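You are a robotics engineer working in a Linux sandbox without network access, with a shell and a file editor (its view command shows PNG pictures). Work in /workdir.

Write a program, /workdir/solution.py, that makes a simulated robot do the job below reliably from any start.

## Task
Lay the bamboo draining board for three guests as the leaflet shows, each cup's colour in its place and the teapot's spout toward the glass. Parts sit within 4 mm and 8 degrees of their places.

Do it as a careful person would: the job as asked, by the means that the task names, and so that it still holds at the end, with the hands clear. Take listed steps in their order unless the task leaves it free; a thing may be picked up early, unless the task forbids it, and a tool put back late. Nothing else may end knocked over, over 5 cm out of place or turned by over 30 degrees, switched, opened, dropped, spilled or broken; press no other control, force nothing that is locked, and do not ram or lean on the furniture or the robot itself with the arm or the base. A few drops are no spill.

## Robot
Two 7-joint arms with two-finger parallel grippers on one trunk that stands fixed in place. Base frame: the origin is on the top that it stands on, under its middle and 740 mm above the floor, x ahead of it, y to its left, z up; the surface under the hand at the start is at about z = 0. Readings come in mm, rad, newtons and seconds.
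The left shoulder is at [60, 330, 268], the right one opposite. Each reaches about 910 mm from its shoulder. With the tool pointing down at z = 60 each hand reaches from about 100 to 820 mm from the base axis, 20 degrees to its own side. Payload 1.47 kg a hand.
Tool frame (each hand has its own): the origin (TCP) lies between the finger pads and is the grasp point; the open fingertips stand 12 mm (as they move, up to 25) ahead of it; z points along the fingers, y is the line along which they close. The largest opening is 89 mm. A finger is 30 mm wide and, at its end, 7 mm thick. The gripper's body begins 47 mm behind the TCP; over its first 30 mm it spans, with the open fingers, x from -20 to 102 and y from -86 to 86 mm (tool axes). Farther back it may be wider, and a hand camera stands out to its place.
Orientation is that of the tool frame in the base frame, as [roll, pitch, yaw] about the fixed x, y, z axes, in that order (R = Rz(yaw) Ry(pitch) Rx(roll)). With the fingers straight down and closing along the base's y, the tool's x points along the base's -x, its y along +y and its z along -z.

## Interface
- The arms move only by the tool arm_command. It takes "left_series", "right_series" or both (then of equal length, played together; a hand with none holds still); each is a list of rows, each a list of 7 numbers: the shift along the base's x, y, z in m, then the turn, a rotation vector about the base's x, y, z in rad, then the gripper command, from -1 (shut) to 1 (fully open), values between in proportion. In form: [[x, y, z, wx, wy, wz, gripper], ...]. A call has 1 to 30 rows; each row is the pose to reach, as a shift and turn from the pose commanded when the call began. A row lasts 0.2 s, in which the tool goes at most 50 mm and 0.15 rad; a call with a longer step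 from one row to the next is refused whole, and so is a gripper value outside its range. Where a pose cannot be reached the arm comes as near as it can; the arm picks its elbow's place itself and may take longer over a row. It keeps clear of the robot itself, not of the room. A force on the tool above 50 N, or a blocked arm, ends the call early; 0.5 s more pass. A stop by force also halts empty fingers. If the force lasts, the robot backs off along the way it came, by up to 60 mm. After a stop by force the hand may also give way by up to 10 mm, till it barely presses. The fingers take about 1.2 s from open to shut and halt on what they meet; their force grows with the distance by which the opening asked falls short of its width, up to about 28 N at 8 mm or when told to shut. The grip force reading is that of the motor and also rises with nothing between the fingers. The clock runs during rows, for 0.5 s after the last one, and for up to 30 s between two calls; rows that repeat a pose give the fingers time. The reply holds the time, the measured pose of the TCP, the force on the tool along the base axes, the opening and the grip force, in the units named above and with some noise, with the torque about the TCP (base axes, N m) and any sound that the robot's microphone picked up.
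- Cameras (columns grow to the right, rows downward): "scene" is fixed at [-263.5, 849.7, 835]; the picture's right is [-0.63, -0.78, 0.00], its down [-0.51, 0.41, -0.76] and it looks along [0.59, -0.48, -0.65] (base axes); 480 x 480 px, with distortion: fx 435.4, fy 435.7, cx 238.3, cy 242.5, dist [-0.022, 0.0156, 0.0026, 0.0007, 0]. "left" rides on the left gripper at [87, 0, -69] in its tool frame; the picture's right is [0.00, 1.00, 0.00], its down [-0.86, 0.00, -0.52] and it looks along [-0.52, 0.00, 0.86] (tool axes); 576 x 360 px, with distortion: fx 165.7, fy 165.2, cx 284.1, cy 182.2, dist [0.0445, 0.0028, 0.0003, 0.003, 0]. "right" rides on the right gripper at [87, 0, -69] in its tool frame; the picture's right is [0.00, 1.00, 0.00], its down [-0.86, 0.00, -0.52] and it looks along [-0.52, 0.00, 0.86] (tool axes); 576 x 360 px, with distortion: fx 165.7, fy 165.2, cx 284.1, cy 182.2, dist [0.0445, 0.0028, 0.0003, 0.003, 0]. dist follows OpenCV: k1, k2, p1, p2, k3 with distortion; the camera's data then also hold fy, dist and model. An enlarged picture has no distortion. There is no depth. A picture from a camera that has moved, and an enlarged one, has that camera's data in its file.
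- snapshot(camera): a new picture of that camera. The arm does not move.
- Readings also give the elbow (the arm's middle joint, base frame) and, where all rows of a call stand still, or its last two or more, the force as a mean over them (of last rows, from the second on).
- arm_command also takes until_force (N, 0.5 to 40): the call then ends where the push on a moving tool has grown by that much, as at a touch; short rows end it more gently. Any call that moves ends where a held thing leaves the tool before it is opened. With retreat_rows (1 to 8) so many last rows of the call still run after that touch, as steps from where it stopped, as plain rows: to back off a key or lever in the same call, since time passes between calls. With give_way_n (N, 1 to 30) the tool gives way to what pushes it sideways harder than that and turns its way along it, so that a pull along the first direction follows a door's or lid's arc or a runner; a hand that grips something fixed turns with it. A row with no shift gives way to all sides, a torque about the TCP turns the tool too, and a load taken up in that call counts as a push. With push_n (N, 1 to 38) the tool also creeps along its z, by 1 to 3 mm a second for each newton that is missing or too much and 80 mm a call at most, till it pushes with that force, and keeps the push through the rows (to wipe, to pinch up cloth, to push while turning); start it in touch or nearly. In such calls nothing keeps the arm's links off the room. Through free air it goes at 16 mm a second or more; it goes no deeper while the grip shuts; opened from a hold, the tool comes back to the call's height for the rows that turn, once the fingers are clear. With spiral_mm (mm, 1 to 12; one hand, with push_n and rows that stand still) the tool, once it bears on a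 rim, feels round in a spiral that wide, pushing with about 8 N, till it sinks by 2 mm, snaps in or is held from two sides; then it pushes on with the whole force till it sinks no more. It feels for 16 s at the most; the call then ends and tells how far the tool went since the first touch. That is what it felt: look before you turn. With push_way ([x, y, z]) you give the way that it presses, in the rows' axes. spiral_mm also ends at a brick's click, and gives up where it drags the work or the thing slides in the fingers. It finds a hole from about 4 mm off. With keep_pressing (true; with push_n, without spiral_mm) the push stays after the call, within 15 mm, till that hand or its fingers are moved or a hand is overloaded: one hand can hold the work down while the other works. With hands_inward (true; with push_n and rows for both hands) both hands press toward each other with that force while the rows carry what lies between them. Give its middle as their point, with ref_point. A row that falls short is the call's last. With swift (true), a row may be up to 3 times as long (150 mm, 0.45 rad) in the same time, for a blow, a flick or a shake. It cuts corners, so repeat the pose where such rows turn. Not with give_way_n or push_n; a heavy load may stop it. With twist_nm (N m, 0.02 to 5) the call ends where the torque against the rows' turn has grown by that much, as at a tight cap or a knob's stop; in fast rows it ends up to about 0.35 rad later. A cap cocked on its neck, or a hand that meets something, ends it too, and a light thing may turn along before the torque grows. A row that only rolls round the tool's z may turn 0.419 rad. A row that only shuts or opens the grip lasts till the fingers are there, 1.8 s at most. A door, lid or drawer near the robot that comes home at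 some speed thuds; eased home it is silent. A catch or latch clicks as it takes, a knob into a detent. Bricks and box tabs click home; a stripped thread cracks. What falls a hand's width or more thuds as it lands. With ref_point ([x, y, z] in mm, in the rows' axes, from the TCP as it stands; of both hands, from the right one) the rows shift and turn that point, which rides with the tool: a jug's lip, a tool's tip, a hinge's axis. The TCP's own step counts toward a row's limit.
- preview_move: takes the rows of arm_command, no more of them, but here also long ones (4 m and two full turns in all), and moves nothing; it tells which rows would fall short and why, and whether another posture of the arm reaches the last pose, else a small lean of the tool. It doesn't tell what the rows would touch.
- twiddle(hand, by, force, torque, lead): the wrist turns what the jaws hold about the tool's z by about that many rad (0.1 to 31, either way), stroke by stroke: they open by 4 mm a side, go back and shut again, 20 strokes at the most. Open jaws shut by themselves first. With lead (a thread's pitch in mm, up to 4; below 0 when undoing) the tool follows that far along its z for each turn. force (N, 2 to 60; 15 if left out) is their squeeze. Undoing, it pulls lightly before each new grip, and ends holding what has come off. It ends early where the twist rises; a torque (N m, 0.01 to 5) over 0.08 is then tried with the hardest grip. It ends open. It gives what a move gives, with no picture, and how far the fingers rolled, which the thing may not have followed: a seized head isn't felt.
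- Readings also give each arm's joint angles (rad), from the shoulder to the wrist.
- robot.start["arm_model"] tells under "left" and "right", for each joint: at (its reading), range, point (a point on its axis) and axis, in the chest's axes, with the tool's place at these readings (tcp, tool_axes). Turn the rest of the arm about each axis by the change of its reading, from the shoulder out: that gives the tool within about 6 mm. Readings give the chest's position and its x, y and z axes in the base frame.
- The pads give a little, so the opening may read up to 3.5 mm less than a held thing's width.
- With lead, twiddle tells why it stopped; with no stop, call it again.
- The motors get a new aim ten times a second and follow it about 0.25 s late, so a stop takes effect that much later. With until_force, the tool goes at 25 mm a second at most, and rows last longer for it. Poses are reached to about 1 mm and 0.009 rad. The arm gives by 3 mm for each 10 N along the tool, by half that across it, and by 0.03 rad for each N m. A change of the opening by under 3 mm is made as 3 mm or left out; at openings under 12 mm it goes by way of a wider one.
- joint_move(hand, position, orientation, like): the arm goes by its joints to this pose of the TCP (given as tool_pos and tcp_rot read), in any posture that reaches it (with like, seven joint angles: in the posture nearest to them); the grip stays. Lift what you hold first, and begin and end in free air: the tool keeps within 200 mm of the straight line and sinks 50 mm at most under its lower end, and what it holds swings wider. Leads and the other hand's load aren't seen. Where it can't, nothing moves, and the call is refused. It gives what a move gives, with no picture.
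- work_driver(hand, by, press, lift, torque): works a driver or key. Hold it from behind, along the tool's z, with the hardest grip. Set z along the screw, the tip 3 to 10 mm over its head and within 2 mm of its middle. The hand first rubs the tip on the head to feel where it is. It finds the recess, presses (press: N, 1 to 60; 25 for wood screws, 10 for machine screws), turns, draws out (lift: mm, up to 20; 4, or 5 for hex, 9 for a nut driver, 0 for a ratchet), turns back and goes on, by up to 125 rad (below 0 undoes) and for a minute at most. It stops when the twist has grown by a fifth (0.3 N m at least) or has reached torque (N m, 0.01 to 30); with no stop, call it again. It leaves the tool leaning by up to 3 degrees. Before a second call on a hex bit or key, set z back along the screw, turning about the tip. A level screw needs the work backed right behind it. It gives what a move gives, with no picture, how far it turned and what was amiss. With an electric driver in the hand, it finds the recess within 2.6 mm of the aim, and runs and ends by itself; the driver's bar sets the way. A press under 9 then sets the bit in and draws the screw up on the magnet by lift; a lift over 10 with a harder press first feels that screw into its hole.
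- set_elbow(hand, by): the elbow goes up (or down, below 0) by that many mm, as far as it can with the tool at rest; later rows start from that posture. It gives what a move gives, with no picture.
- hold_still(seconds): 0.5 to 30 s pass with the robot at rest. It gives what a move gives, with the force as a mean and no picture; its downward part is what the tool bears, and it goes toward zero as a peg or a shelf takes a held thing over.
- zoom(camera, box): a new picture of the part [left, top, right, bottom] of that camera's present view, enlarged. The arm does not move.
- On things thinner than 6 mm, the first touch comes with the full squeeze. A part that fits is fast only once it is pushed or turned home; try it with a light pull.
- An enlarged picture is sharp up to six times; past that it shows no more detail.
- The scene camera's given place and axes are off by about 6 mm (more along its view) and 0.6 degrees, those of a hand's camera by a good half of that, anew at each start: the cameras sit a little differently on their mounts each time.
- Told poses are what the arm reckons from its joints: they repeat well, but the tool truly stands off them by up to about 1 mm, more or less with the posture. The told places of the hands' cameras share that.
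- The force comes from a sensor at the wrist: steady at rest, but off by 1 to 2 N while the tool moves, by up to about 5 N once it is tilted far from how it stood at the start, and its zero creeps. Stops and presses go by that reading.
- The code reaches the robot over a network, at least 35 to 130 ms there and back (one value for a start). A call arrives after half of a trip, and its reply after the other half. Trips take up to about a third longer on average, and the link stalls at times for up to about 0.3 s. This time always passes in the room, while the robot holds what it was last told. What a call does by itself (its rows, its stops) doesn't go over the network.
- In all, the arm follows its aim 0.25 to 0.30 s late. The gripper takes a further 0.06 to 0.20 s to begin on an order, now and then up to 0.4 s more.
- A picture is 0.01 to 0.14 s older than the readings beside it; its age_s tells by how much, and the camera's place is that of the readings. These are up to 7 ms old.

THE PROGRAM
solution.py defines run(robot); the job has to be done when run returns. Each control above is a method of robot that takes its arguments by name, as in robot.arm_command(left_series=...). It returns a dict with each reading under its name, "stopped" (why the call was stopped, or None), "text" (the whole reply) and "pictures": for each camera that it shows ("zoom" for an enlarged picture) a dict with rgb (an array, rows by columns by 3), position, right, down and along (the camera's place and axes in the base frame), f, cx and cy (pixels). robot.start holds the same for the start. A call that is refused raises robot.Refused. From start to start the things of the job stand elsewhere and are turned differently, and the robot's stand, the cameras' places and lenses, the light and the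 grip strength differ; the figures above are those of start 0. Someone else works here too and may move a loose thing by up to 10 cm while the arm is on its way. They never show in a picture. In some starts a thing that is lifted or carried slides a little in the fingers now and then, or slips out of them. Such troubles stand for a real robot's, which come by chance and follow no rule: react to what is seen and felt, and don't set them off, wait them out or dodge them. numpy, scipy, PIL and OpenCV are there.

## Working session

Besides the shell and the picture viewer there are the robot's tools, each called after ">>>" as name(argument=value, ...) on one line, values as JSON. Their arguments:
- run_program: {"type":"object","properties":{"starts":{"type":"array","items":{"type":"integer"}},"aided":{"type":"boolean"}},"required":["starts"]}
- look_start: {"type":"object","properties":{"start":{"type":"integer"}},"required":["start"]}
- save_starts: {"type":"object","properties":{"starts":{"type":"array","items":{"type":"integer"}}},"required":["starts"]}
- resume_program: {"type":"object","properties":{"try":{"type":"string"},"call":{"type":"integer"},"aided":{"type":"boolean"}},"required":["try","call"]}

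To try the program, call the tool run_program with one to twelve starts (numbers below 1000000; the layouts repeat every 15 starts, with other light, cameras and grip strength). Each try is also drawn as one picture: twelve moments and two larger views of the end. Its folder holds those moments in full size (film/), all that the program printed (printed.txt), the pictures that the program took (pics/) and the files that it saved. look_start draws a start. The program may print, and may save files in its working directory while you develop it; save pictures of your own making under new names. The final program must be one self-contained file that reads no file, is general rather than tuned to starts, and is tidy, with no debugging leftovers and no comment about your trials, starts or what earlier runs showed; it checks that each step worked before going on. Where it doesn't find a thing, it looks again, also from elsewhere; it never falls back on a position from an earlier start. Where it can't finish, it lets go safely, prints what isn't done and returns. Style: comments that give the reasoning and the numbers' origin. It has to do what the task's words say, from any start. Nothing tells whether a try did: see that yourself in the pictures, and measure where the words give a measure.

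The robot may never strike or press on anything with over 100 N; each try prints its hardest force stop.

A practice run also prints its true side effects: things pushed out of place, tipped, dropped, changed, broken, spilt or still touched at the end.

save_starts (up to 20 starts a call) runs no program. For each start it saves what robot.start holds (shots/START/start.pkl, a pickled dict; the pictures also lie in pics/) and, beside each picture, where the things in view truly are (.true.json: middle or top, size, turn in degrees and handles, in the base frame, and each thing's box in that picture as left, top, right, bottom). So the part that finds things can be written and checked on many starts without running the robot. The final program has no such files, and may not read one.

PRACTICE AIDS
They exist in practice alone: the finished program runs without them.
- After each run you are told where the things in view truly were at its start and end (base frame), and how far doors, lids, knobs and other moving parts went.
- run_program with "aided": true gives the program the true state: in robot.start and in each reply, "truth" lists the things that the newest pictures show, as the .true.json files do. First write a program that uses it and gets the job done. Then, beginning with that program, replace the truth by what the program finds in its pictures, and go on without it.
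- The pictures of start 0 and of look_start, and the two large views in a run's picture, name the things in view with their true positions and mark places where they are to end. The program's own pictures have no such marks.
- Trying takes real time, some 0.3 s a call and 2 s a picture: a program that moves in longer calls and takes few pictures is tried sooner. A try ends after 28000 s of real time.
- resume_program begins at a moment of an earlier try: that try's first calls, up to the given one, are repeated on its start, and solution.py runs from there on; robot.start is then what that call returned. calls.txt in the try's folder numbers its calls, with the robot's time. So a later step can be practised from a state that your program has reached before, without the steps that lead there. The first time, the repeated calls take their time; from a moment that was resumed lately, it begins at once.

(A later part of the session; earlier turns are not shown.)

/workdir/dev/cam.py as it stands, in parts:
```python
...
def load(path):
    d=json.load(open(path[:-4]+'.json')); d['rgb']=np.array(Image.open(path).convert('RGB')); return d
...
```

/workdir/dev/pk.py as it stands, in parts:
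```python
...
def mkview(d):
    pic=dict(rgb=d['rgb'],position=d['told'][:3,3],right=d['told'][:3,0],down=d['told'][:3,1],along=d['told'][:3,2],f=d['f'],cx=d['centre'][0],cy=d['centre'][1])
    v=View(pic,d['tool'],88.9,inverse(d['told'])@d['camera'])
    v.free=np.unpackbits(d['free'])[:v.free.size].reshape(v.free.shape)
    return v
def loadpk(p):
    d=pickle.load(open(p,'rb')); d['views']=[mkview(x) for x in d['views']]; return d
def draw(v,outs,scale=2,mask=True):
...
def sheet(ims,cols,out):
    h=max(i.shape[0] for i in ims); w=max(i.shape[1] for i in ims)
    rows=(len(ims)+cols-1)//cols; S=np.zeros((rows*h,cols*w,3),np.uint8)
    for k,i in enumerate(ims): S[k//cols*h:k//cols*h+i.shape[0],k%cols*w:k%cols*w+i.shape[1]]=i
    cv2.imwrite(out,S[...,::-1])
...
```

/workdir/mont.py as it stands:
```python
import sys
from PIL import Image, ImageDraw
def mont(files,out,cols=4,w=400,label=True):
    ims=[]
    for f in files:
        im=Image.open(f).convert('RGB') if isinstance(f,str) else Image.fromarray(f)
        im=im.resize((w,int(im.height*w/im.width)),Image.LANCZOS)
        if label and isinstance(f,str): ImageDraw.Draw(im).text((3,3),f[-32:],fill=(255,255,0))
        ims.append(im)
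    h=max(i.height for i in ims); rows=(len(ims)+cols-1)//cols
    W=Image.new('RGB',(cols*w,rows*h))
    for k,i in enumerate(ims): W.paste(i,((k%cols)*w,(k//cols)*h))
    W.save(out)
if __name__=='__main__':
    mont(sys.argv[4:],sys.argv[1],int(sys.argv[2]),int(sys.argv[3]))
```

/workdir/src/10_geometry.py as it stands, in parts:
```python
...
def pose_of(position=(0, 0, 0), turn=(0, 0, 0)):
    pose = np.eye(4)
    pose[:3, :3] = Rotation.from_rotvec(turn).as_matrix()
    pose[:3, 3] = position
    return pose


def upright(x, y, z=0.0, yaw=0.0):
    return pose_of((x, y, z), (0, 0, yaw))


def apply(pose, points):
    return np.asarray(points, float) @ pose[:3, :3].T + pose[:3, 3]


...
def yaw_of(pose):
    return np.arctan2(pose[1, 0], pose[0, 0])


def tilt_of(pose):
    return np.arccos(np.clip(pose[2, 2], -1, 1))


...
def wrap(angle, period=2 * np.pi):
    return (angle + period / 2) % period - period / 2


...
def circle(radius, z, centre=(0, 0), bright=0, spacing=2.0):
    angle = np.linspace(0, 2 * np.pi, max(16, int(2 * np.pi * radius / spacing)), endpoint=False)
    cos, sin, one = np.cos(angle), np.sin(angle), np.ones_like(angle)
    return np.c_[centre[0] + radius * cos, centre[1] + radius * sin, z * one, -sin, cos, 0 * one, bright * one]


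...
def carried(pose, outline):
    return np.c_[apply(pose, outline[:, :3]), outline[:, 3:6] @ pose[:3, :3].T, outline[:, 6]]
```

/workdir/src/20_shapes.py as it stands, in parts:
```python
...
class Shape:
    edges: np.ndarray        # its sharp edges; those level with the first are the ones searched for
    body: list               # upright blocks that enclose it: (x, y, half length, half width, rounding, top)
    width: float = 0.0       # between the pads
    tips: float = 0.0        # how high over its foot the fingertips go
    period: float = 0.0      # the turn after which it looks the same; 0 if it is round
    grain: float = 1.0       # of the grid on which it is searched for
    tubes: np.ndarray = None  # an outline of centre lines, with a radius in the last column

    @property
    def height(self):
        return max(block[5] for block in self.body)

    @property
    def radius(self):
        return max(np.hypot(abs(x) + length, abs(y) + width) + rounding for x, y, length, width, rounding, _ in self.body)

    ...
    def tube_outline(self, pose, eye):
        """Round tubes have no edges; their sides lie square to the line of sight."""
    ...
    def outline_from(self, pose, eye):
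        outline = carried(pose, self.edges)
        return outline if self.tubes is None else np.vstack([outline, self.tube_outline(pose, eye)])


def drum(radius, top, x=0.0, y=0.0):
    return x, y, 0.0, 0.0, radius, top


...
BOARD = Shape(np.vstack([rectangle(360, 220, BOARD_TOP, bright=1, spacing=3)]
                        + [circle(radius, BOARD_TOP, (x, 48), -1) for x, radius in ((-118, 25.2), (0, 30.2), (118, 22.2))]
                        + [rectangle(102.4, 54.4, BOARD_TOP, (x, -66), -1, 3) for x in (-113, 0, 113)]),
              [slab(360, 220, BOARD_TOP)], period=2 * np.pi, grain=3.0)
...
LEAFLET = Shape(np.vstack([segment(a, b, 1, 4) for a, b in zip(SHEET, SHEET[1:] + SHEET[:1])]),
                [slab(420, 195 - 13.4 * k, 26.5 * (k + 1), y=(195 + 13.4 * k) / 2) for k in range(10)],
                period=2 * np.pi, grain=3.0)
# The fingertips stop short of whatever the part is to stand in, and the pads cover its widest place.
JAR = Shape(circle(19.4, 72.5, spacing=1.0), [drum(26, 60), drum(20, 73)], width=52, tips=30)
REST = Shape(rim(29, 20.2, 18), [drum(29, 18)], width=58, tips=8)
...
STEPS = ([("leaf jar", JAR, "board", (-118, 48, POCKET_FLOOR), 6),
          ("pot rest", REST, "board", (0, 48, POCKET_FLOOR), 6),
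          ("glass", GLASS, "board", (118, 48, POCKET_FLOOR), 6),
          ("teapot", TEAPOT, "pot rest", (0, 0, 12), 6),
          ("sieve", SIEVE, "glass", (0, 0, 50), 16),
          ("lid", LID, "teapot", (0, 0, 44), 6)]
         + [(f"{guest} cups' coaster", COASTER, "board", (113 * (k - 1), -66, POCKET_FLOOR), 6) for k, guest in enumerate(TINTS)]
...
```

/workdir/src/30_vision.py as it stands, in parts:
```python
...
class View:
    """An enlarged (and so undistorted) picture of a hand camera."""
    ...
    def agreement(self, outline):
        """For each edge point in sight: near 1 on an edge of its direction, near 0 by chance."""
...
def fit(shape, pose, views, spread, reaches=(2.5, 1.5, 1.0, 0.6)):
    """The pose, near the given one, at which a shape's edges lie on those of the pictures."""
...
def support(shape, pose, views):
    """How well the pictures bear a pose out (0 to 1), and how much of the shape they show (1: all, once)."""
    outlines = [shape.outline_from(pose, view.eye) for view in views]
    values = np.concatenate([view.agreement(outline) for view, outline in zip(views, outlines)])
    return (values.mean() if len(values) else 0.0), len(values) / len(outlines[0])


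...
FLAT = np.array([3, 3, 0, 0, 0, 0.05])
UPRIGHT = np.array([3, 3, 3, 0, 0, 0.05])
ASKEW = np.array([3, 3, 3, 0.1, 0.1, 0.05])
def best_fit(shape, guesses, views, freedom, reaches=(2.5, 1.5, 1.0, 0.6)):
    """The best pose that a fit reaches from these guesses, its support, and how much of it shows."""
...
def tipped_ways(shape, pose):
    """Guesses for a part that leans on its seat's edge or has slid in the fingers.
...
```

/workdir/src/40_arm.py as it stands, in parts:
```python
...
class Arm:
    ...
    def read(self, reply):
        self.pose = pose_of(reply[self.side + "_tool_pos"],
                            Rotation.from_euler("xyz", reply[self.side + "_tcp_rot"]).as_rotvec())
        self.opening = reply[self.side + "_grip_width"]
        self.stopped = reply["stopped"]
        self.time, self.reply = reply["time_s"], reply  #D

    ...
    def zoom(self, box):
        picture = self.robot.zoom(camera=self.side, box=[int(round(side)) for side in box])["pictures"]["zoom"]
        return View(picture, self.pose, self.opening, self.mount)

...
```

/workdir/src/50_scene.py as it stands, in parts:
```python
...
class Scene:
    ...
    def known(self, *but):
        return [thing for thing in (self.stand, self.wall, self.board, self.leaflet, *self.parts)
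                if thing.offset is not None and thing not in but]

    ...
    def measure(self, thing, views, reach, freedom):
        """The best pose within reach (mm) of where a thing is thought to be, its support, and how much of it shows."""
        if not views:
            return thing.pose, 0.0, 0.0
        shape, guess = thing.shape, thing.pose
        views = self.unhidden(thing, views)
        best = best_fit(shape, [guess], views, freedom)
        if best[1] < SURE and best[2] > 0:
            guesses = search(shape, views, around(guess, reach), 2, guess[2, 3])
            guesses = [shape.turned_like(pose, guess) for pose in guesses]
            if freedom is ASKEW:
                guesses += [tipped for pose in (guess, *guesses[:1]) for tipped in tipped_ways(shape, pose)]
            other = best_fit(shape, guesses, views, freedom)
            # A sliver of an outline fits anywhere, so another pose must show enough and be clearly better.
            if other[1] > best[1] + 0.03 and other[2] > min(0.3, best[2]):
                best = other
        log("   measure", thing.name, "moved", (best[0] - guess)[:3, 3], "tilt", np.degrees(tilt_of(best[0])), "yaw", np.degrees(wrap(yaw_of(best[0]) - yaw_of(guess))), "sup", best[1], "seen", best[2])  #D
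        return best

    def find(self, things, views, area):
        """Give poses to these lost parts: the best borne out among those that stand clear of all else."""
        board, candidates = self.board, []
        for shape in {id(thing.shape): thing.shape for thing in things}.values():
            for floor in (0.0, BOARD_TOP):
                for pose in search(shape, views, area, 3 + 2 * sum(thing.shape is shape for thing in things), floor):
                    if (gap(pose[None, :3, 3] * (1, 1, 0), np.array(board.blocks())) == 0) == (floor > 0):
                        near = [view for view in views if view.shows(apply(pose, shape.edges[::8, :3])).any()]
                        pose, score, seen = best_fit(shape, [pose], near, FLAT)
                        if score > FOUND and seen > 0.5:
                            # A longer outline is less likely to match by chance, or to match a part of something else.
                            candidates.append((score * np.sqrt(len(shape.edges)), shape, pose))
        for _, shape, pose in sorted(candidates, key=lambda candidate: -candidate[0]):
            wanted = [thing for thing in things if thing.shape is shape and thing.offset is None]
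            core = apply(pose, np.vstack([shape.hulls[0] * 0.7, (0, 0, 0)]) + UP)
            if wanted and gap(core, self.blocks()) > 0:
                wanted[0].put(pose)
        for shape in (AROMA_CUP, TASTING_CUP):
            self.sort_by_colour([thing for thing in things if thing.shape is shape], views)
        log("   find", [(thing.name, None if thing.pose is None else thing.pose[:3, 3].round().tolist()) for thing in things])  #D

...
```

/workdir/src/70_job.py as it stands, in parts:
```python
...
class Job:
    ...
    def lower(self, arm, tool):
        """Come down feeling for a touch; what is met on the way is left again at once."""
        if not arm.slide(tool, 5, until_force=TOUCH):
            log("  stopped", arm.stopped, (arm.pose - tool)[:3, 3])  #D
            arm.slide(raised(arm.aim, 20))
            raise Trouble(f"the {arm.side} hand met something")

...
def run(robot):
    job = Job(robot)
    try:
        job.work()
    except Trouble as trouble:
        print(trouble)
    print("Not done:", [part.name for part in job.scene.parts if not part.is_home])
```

```bash
cd /workdir && df -h . | tail -1; du -sh runs/012_start26; ls runs/012_start26; ls runs/012_start26/pics | wc -l; ls runs/012_start26/pics | sed -n 200,212p; cat runs/012_start26/pics/$(ls runs/012_start26/pics | grep zoom | grep -v true | grep json | sed -n 130p); echo; sed -n 150,200p runs/012_start26/calls.txt | cut -c1-150; grep -n -i refus runs/012_start26/calls.txt | cut -c1-600
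```

```text
/dev/vda        252G  2.1G   80G   3% /
90M	runs/012_start26
calls.txt
film
film.png
log.txt
pics
printed.txt
solution.py
710
174_zoom.png
177_zoom.json
177_zoom.png
179_zoom.json
179_zoom.png
186_zoom.json
186_zoom.png
187_zoom.json
187_zoom.png
188_zoom.json
188_zoom.png
190_zoom.json
190_zoom.png
{"position": [437.0, 226.5, 201.9], "right": [-0.3117, -0.9485, -0.0554], "down": [-0.7731, 0.2193, 0.5952], "along": [-0.5525, 0.2284, -0.8017], "f": 646.8, "cx": 300.8, "cy": 245.7, "age_s": 0.042}
150 151.7 s arm_command
151 151.8 s zoom
152 154.7 s arm_command
153 154.8 s zoom
154 155.0 s zoom
155 157.1 s arm_command
156 157.3 s zoom
157 158.8 s arm_command
158 158.9 s zoom
159 160.0 s arm_command
160 161.6 s joint_move
161 163.7 s joint_move
162 165.3 s joint_move
163 166.3 s arm_command
164 166.4 s zoom
165 166.7 s zoom
166 166.9 s zoom
167 170.0 s arm_command
168 170.1 s zoom
169 170.4 s zoom
170 172.1 s arm_command
171 173.4 s arm_command
172 174.3 s arm_command
173 174.4 s zoom
174 174.8 s zoom
175 175.7 s arm_command
176 176.8 s arm_command
177 177.7 s arm_command
178 177.9 s zoom
179 178.2 s zoom
180 179.1 s arm_command
181 180.4 s arm_command
182 181.2 s arm_command
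183 181.4 s zoom
184 181.7 s zoom
185 182.6 s arm_command
186 183.8 s arm_command
187 184.7 s arm_command
188 185.7 s arm_command
189 187.3 s arm_command
190 187.5 s zoom
191 187.7 s zoom
192 189.1 s arm_command
193 190.8 s joint_move
194 191.7 s arm_command
195 191.8 s preview_move
196 191.9 s zoom
197 192.1 s zoom
198 193.4 s joint_move
199 194.8 s arm_command
200 194.9 s preview_move
```

```bash
cd /workdir && P=runs/012_start26/pics; python3 mont.py /tmp/m.png 3 480 $P/149_zoom.png $P/151_zoom.png $P/153_zoom.png $P/156_zoom.png $P/164_zoom.png $P/168_zoom.png $P/191_zoom.png $P/197_zoom.png $P/190_zoom.png 2>&1 | tail -1; awk '$2>412 && $2<466' runs/012_start26/calls.txt | head -30; grep travel runs/012_start26/log.txt | sed -n 30,40p
```

```text
FileNotFoundError: [Errno 2] No such file or directory: 'runs/012_start26/pics/151_zoom.png'
419 412.2 s zoom
420 415.1 s arm_command
421 415.3 s zoom
422 416.9 s arm_command
423 417.1 s zoom
424 417.2 s zoom
425 419.7 s arm_command
426 419.8 s zoom
427 421.2 s arm_command
428 421.3 s zoom
429 422.6 s arm_command
430 424.3 s joint_move
431 425.1 s arm_command
432 425.3 s zoom
433 425.6 s zoom
434 425.8 s zoom
435 426.1 s zoom
436 429.0 s arm_command
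437 429.3 s zoom
438 429.7 s zoom
439 429.8 s zoom
440 430.8 s arm_command
441 433.1 s arm_command
442 434.4 s arm_command
443 435.6 s arm_command
444 435.8 s zoom
445 435.9 s zoom
446 437.4 s arm_command
447 439.0 s joint_move
448 441.5 s joint_move
  travel left [[294.45, -0.24, 146.9, -0.08, -0.2], [376.8, 0.54, 144.44, -0.02, 0.0]]
  travel left [[376.85, 0.54, 154.52, -0.02, 0.0], [349.61, -0.58, 154.52, -0.0, 0.01]]
  travel left [[350.76, -0.58, 98.9, -0.0, 0.01], [612.2, -0.99, 147.44, -0.05, 0.0]]
  travel left [[611.44, -0.99, 59.72, -0.05, 0.0], [422.18, -0.82, 135.01, -0.02, -0.0]]
  travel left [[422.33, -0.82, 161.44, -0.02, -0.0], [510.31, 0.79, 161.44, 1.75, 0.0]]
  travel left [[510.94, 0.79, 161.02, 1.77, 0.0], [351.12, -0.58, 161.02, -1.05, 0.01]]
  travel left [[351.14, -0.58, 143.4, -1.04, 0.01], [330.0, 0.9, 450.0, 0.0, 0.0]]
  travel right [[330.0, -0.9, 450.0, 0.0, 0.0], [315.57, 0.05, 107.23, -0.05, 0.0]]
  travel right [[315.87, 0.04, 60.05, -0.04, 0.0], [454.2, 0.89, 195.1, 0.11, 0.0]]
  travel right [[453.77, 0.88, 157.0, 0.11, 0.0], [330.0, -0.9, 450.0, 0.0, 0.0]]
  travel left [[330.0, 0.9, 450.0, 0.0, 0.0], [404.37, 0.07, 114.39, 0.45, 0.0]]
```

View /tmp/m.png

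```text
The path /tmp/m.png does not exist. Please provide a valid path.
```

```bash
cd /workdir && P=runs/012_start26/pics; ls $P | grep png | awk -F_ '$1>140 && $1<260' | tr '\n' ' '; python3 - <<'E'
import glob,subprocess
fs=[f for f in sorted(glob.glob('/workdir/runs/012_start26/pics/*zoom.png')) if 140<int(f.split('/')[-1][:3])<232]
subprocess.run(['python3','mont.py','/tmp/m.png','6','260']+fs[:36])
E
```

```text
143_zoom.png 144_zoom.png 148_zoom.png 149_zoom.png 153_zoom.png 154_zoom.png 167_zoom.png 169_zoom.png 171_zoom.png 173_zoom.png 174_zoom.png 177_zoom.png 179_zoom.png 186_zoom.png 187_zoom.png 188_zoom.png 190_zoom.png 191_zoom.png 195_zoom.png 196_zoom.png 201_zoom.png 202_zoom.png 206_zoom.png 207_zoom.png 214_zoom.png 215_zoom.png 220_zoom.png 221_zoom.png 225_zoom.png 226_zoom.png 231_zoom.png 232_zoom.png 234_zoom.png 236_zoom.png 237_zoom.png 239_zoom.png 242_zoom.png 246_zoom.png 247_zoom.png 248_zoom.png 250_zoom.png 251_zoom.png 257_zoom.png 258_zoom.png 
```

View /tmp/m.png

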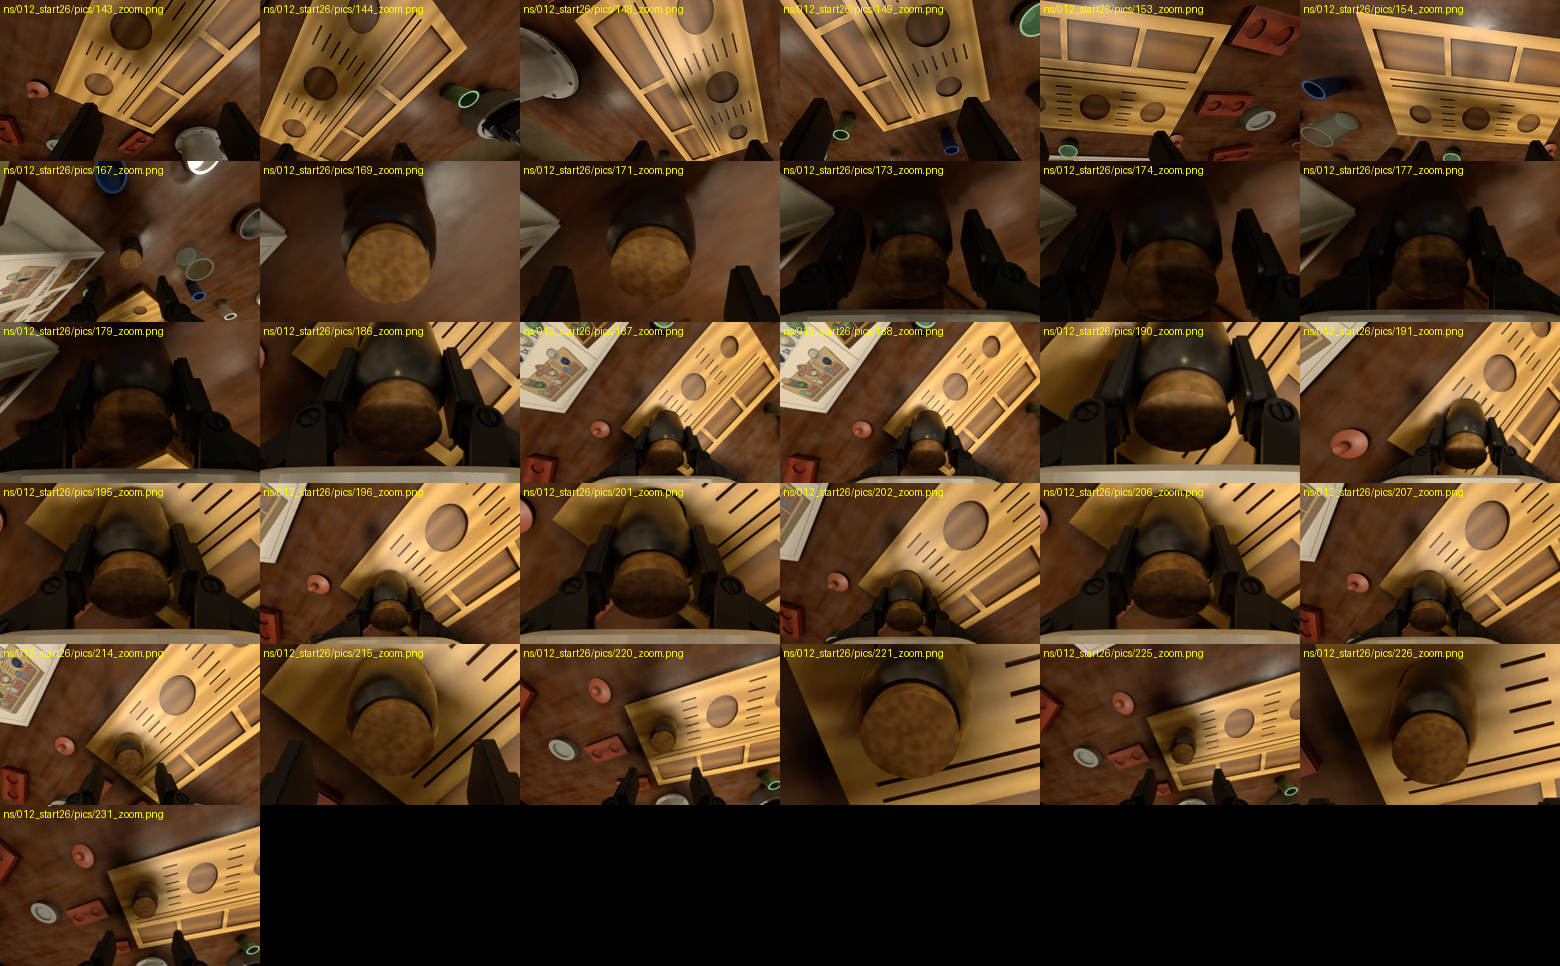

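```bash
cd /workdir && ls runs/009_start9/*.pkl; cat dev/m5.py | head -30; cat > dev/j1.py <<'E'
import sys; sys.path.insert(0,'/workdir/dev')
from pk import *
import json
from PIL import Image
def fromfile(n,run='012_start26'):
    j=json.load(open(f'/workdir/runs/{run}/pics/{n:03d}_zoom.json')); j['rgb']=np.array(Image.open(f'/workdir/runs/{run}/pics/{n:03d}_zoom.png').convert('RGB'))
    mount=pose_of([2.57, 4.62, -7.96],np.array([-4.58, 0.63, 3.22])/1000)
    return j
if __name__=='__main__':
    ims=[]
    for n in (171,173,186,195,215,226):
        im=fromfile(n)['rgb'].astype(float); im=255*(im/255)**0.55
        ims.append(im.astype(np.uint8))
    sheet(ims,3,'/tmp/m.png')
E
python3 dev/j1.py
```

```text
runs/009_start9/aroma.pkl
runs/009_start9/coaster.pkl
runs/009_start9/glass.pkl
runs/009_start9/jar.pkl
runs/009_start9/left_board.pkl
runs/009_start9/lid.pkl
runs/009_start9/rest.pkl
runs/009_start9/right_board.pkl
runs/009_start9/sieve.pkl
runs/009_start9/tasting.pkl
runs/009_start9/teapot.pkl
from fitdev import *
from m4 import *
import fitdev, m4
def board2(s):
    L=[rect(360,220,35,nl=120,nw=80)]
    for u,d in ((-s[0],s[2]),(0,s[3]),(s[0],s[4])): L.append(circle(d/2,35,(u,s[1]),80))
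    for u in (-s[5],0,s[5]): L.append(rect(s[7],s[8],35,(u,s[6]),34,18))
    return cat(L)
m4.board=board2
d='runs/008_start10/pics/'
L=[d+f'{k:03d}_zoom.png' for k in (94,95,96,99,100,101,104,106,107,110,111,112)]
x=calib(L,(320,10,-90),True,True)
R=[d+f'{k:03d}_zoom.png' for k in (30,31,32,35,36,37,40,41,43,46,47,48)]
calib(R,(320,10,-90),True,True)
out=[]
for f in (L[0],L[3]):
    v=prep(V(load(f),np.r_[x[3:6],x[6:9]/1000]))
    out.append(draw(v,v,put(board(S0),x[0],x[1],x[2]/1000)[0],3)[:700])
Image.fromarray(np.vstack(out)).save('pics/a.png')
```

View /tmp/m.png

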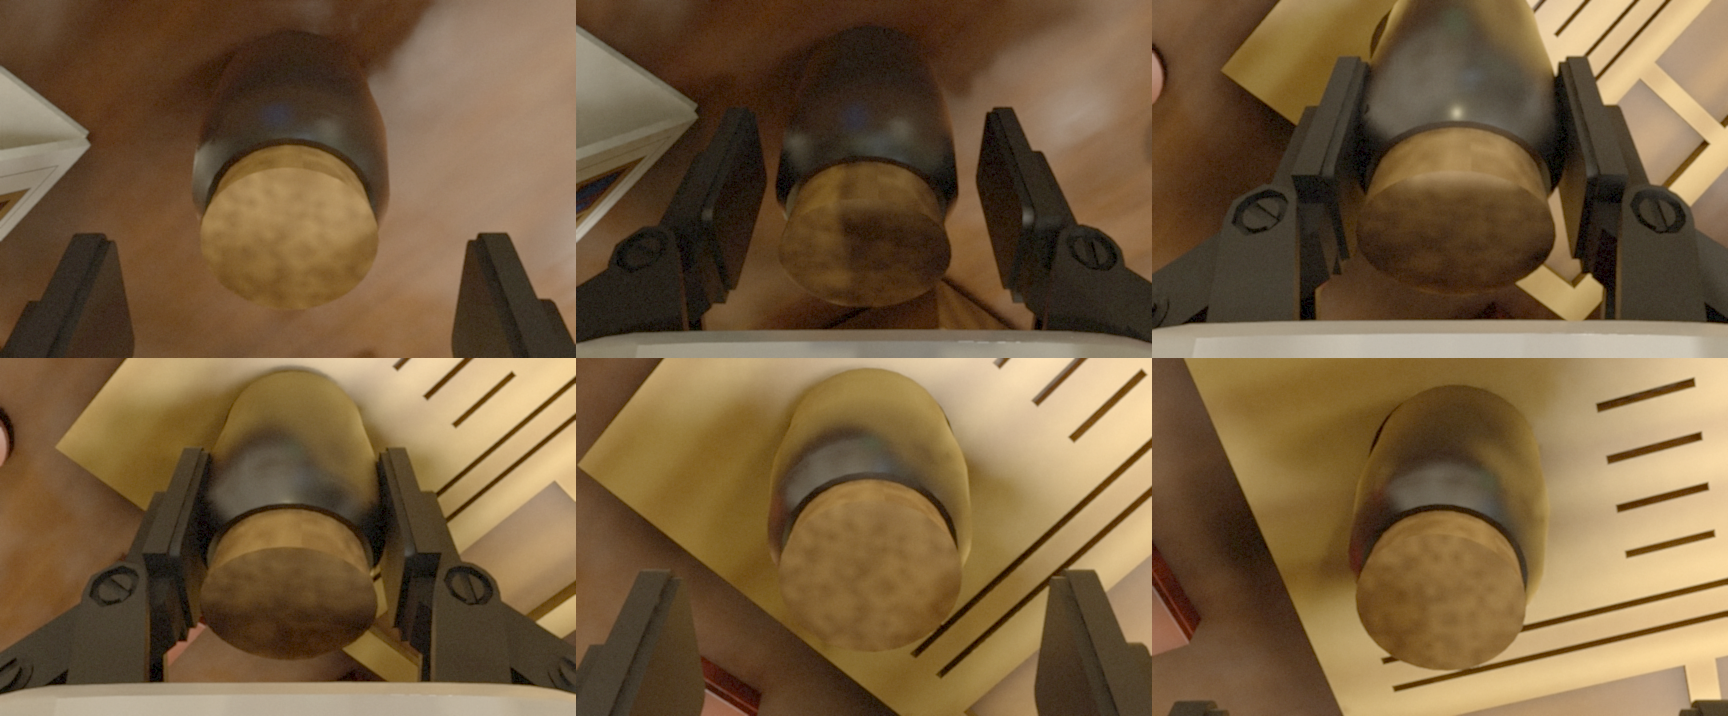

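```bash
cd /workdir && cat > dev/j2.py <<'E'
import sys; sys.path.insert(0,'/workdir/dev')
from pk import *
d=loadpk('runs/009_start9/jar.pkl'); V=d['views']; print(d.keys(), len(V))
pose=fit(JAR,upright(491,116),V,UPRIGHT); print(pose[:3,3], support(JAR,pose,V))
pose=fit(JAR,upright(491,116),V,FLAT); print(pose[:3,3], support(JAR,pose,V))
for v in V: print((v.eye-pose[:3,3]).round(), end=' ')
rs=np.arange(14,29,.25); zs=np.arange(-3,76,.25); M=np.zeros((len(zs),len(rs)))
for i,z in enumerate(zs):
  for j,r in enumerate(rs):
    o=carried(pose,circle(r,z,spacing=3)); vals=[]
    for v in V:
        n=(o[:,:3]-pose[:3,3])*(1,1,0)/r; e=(v.eye-o[:,:3])*(1,1,0); e/=np.linalg.norm(e,axis=1,keepdims=True)
        vals.append(v.agreement(o[(n*e).sum(1)>0.1]))
    M[i,j]=np.concatenate(vals).mean()
pk_=np.argwhere((M==ndimage.maximum_filter(M,7))&(M>.4))
print(); print(sorted([(float(zs[i]),float(rs[j]),round(float(M[i,j]),2)) for i,j in pk_],key=lambda t:-t[2])[:14])
sheet([(255*(v.rgb/255)**.55).astype(np.uint8) for v in V[:9]],3,'/tmp/m.png')
E
python3 dev/j2.py
```

```text
dict_keys(['views', 'truth']) 6
[4.90711736e+02 1.16501453e+02 1.81546400e-01] (np.float64(0.9098086322377095), 6.0)
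[4.90696030e+02 1.16502237e+02 1.23064154e-10] (np.float64(0.9100023412673294), 6.0)
[ 42. -77. 240.] [ 59.  64. 240.] [-79.  35. 240.] [-79.  35. 181.] [ 60.  63. 182.] [ 42. -77. 181.] 
[(61.0, 18.0, 0.89), (72.25, 19.25, 0.87), (61.25, 20.0, 0.72), (52.5, 15.25, 0.59), (50.0, 14.25, 0.55)]
```

View /tmp/m.png

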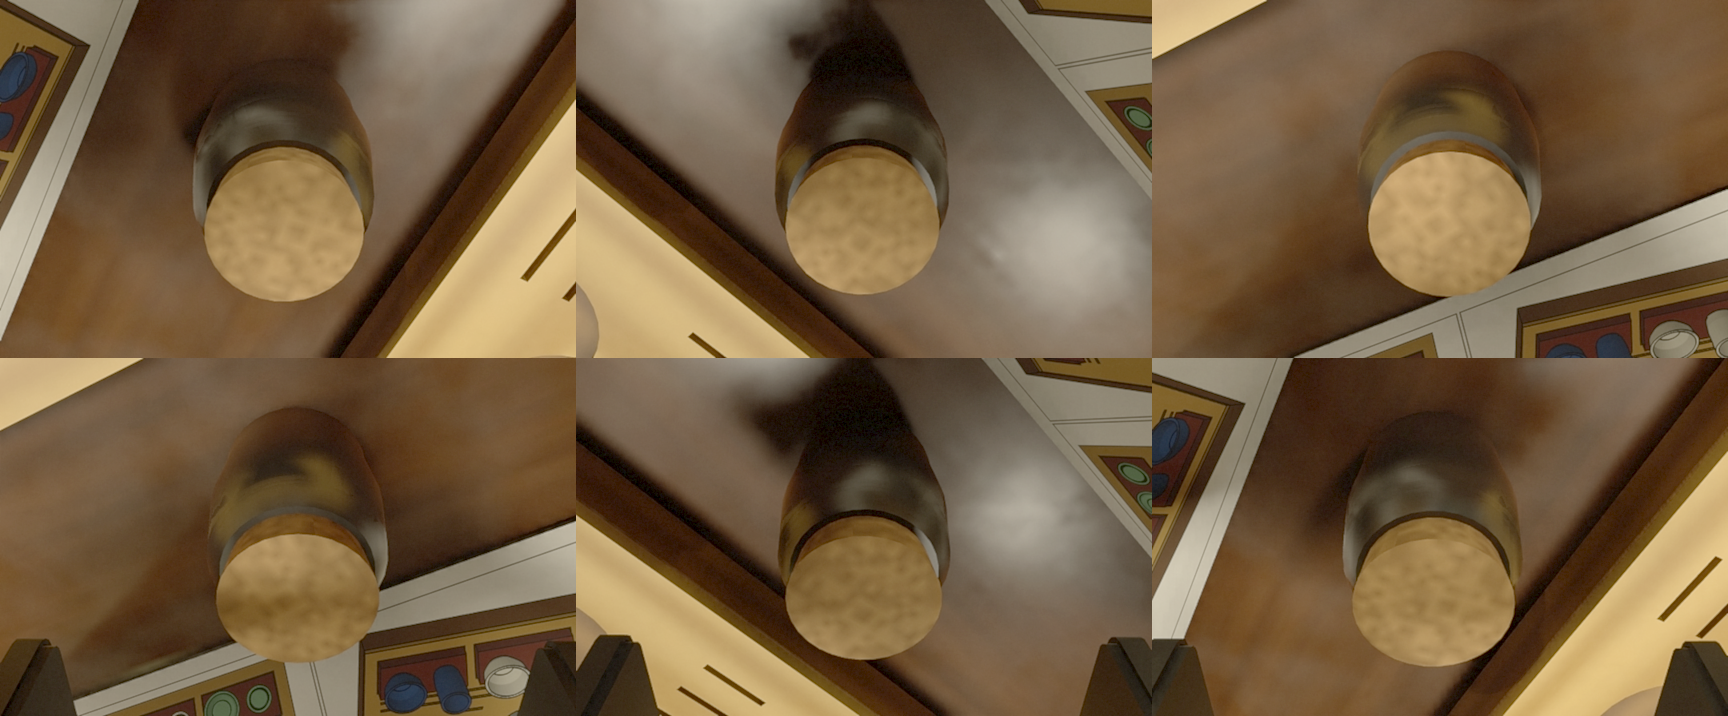

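```bash
cd /workdir && cat > dev/hooks.py <<'E'

import pickle as _pk, time as _tm, os as _os
_LOG = open('log.txt', 'w')
_S = dict(n=0, truth=None, t=0.0)
def log(*a):
    print(f"{_S['t']:6.1f}", *[np.round(x, 2).tolist() if isinstance(x, np.ndarray) else (round(float(x), 2) if isinstance(x, (float, np.floating)) else x) for x in a], file=_LOG); _LOG.flush()
def _pack(views):
    return [dict(jpg=cv2.imencode('.jpg', v.rgb, [cv2.IMWRITE_JPEG_QUALITY, 97, cv2.IMWRITE_JPEG_SAMPLING_FACTOR, cv2.IMWRITE_JPEG_SAMPLING_FACTOR_444])[1], tool=v.tool, told=v.told, camera=v.camera, f=v.f, centre=v.centre, free=np.packbits(v.free)) for v in views]
_DUMP = open('dump.pkl', 'wb')
def dump(kind, views, **extra):
    _S['n'] += 1
    _pk.dump(dict(kind=kind, n=_S['n'], t=_S['t'], views=_pack(views), truth=_S['truth'], **extra), _DUMP); _DUMP.flush()
    return _S['n']
def true_error(thing, pose):
    if not _S['truth']: return ''
    c = apply(pose, (0, 0, thing.shape.height / 2)); key = thing.name.split()[-1]
    T = [t for t in _S['truth'] if key in t['name']]
    if not T: return ''
    t = min(T, key=lambda t: np.linalg.norm(c - t['centre']))
    return 'err %s ttilt %s' % (np.round(c - t['centre'], 1).tolist(), t.get('tilt'))
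class _Spy:
    def __init__(self, robot): self._r = robot
    def __getattr__(self, name):
        f = getattr(self._r, name)
        if name in ('start', 'Refused'): return f
        def call(**k):
            try: r = f(**k)
            except self._r.Refused as e:
                log('REFUSED', name, str(e)[:300], {a: np.round(b, 2).tolist() for a, b in k.items() if a in ('position', 'orientation')}); raise
            _S['t'] = r.get('time_s', _S['t'])
            if r.get('truth'): _S['truth'] = r['truth']['things'] if isinstance(r['truth'], dict) else r['truth']
            if name != 'zoom' and name != 'preview_move':
                if r.get('stopped') and 'as much as was asked' not in r['stopped']: log('STOPPED', name, r['stopped'][:300])
                for l in r['text'].splitlines():
                    if 'sound' in l.lower() or 'heard' in l.lower(): log('SOUND', l[:200])
            if name == 'preview_move' and 'every row is in reach' not in r['text']: log('PREVIEW', r['text'][:400])
            return r
        return call
_run = run
def run(robot):
    t0 = _tm.time()
    try: _run(_Spy(robot))
    finally: log('real', _tm.time() - t0, 'cpu', _tm.process_time())
E
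cat >> dev/pk.py <<'E'
def dump(*a,**k): return 0
def true_error(*a): return ''
def records(run,want=lambda d:True):
    f=open(glob.glob(f'/workdir/runs/{run}*/dump.pkl')[0],'rb')
    while True:
        try: d=pickle.load(f)
        except EOFError: return
        if want(d):
            for x in d['views']: x['rgb']=cv2.imdecode(x['jpg'],1)
            d['views']=[mkview(x) for x in d['views']]; yield d
def shape_of(name):
    return {'board':BOARD,'leaflet':LEAFLET,**{s[0]:s[1] for s in STEPS}}[name]
def gam(im,g=.6): return (255*(im/255)**g).astype(np.uint8)
E
python3 - <<'E'
p='src/20_shapes.py'; s=open(p).read()
s=s.replace('''    tubes: np.ndarray = None  # an outline of centre lines, with a radius in the last column
''','''    skirt: np.ndarray = None  # edges at the foot of a wall, which show only from their right side
    tubes: np.ndarray = None  # an outline of centre lines, with a radius in the last column
''')
s=s.replace('''        outline = carried(pose, self.edges)
        return outline if self.tubes is None else np.vstack([outline, self.tube_outline(pose, eye)])
''','''        outlines = [carried(pose, self.edges)]
        if self.skirt is not None:
            skirt = carried(pose, self.skirt)
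            sight = eye - skirt[:, :3]
            facing = (np.cross(skirt[:, 3:6], pose[:3, 2]) * sight).sum(axis=1) / np.linalg.norm(sight, axis=1)
            outlines.append(skirt[facing > 0.15])
        if self.tubes is not None:
            outlines.append(self.tube_outline(pose, eye))
        return np.vstack(outlines)
''')
s=s.replace('''JAR = Shape(circle(19.4, 72.5, spacing=1.0), [drum(26, 60), drum(20, 73)], width=52, tips=30)''',
'''JAR = Shape(circle(19.3, 72.4, spacing=1.0), [drum(26, 60), drum(20, 73)], width=52, tips=30,
            skirt=np.vstack([circle(18, 61, bright=1, spacing=0.5), circle(20, 61.2, spacing=1.0)]))''')
s=s.replace('"pot rest", (0, 0, 12), 6)','"pot rest", (0, 0, 12.5), 5.5)').replace('"teapot", (0, 0, 44), 6)','"teapot", (0, 0, 43), 7)')
open(p,'w').write(s)
p='src/50_scene.py'; s=open(p).read()
i=s.index('        log("   measure"'); j=s.index('\n',i)
s=s[:i]+'''        log("   measure", dump("measure", views, name=thing.name, guess=guess, result=best, freedom=freedom, held=isinstance(thing.carrier, Arm)), thing.name, "moved", (best[0] - guess)[:3, 3], "tilt", np.degrees(tilt_of(best[0])), "yaw", np.degrees(wrap(yaw_of(best[0]) - yaw_of(guess))), "sup", best[1], "seen", best[2], true_error(thing, best[0]))  #D'''+s[j:]
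s=s.replace('''        log("   find", [''','''        log("   find", dump("find", views, area=area, names=[thing.name for thing in things], known={thing.name: thing.pose for thing in self.known()}), [''')
open(p,'w').write(s)
E
cat > dev/j3.py <<'E'
import sys; sys.path.insert(0,'/workdir/dev')
from j1 import *
mount=pose_of([2.57, 4.62, -7.96],np.array([-4.58, 0.63, 3.22])/1000)
ims=[]
for n,g in ((171,(510,-103,0)),(173,(510,-103,0)),(174,(510,-103,0)),(177,(510,-103,0)),(215,(360,256,29)),(221,(360,256,29)),(226,(360,256,29))):
    j=fromfile(n); v=View(j,upright(0,0,2000),88,mount)
    p,s,seen=best_fit(JAR,[upright(*g)]+tipped_ways(JAR,upright(*g)),[v],ASKEW); print(n,p[:3,3].round(1),np.degrees(tilt_of(p)).round(1),round(s,2))
    v.rgb=gam(v.rgb); ims.append(draw(v,[JAR.outline_from(p,v.eye)[::4]],1,False))
sheet(ims,3,'/tmp/m.png')
E
python3 dev/j3.py
```

```text
171 [ 5.102e+02 -1.034e+02  2.000e-01] 0.1 0.81
173 [ 5.107e+02 -1.027e+02 -1.000e-01] 0.8 0.54
174 [ 5.092e+02 -1.036e+02 -4.000e-01] 1.0 0.56
177 [ 5.097e+02 -1.045e+02 -5.000e-01] 1.1 0.56
215 [342.  249.6  35.9] 14.1 0.36
221 [342.3 252.7  31.9] 13.3 0.33
226 [347.4 263.8  32.9] 10.2 0.41
```

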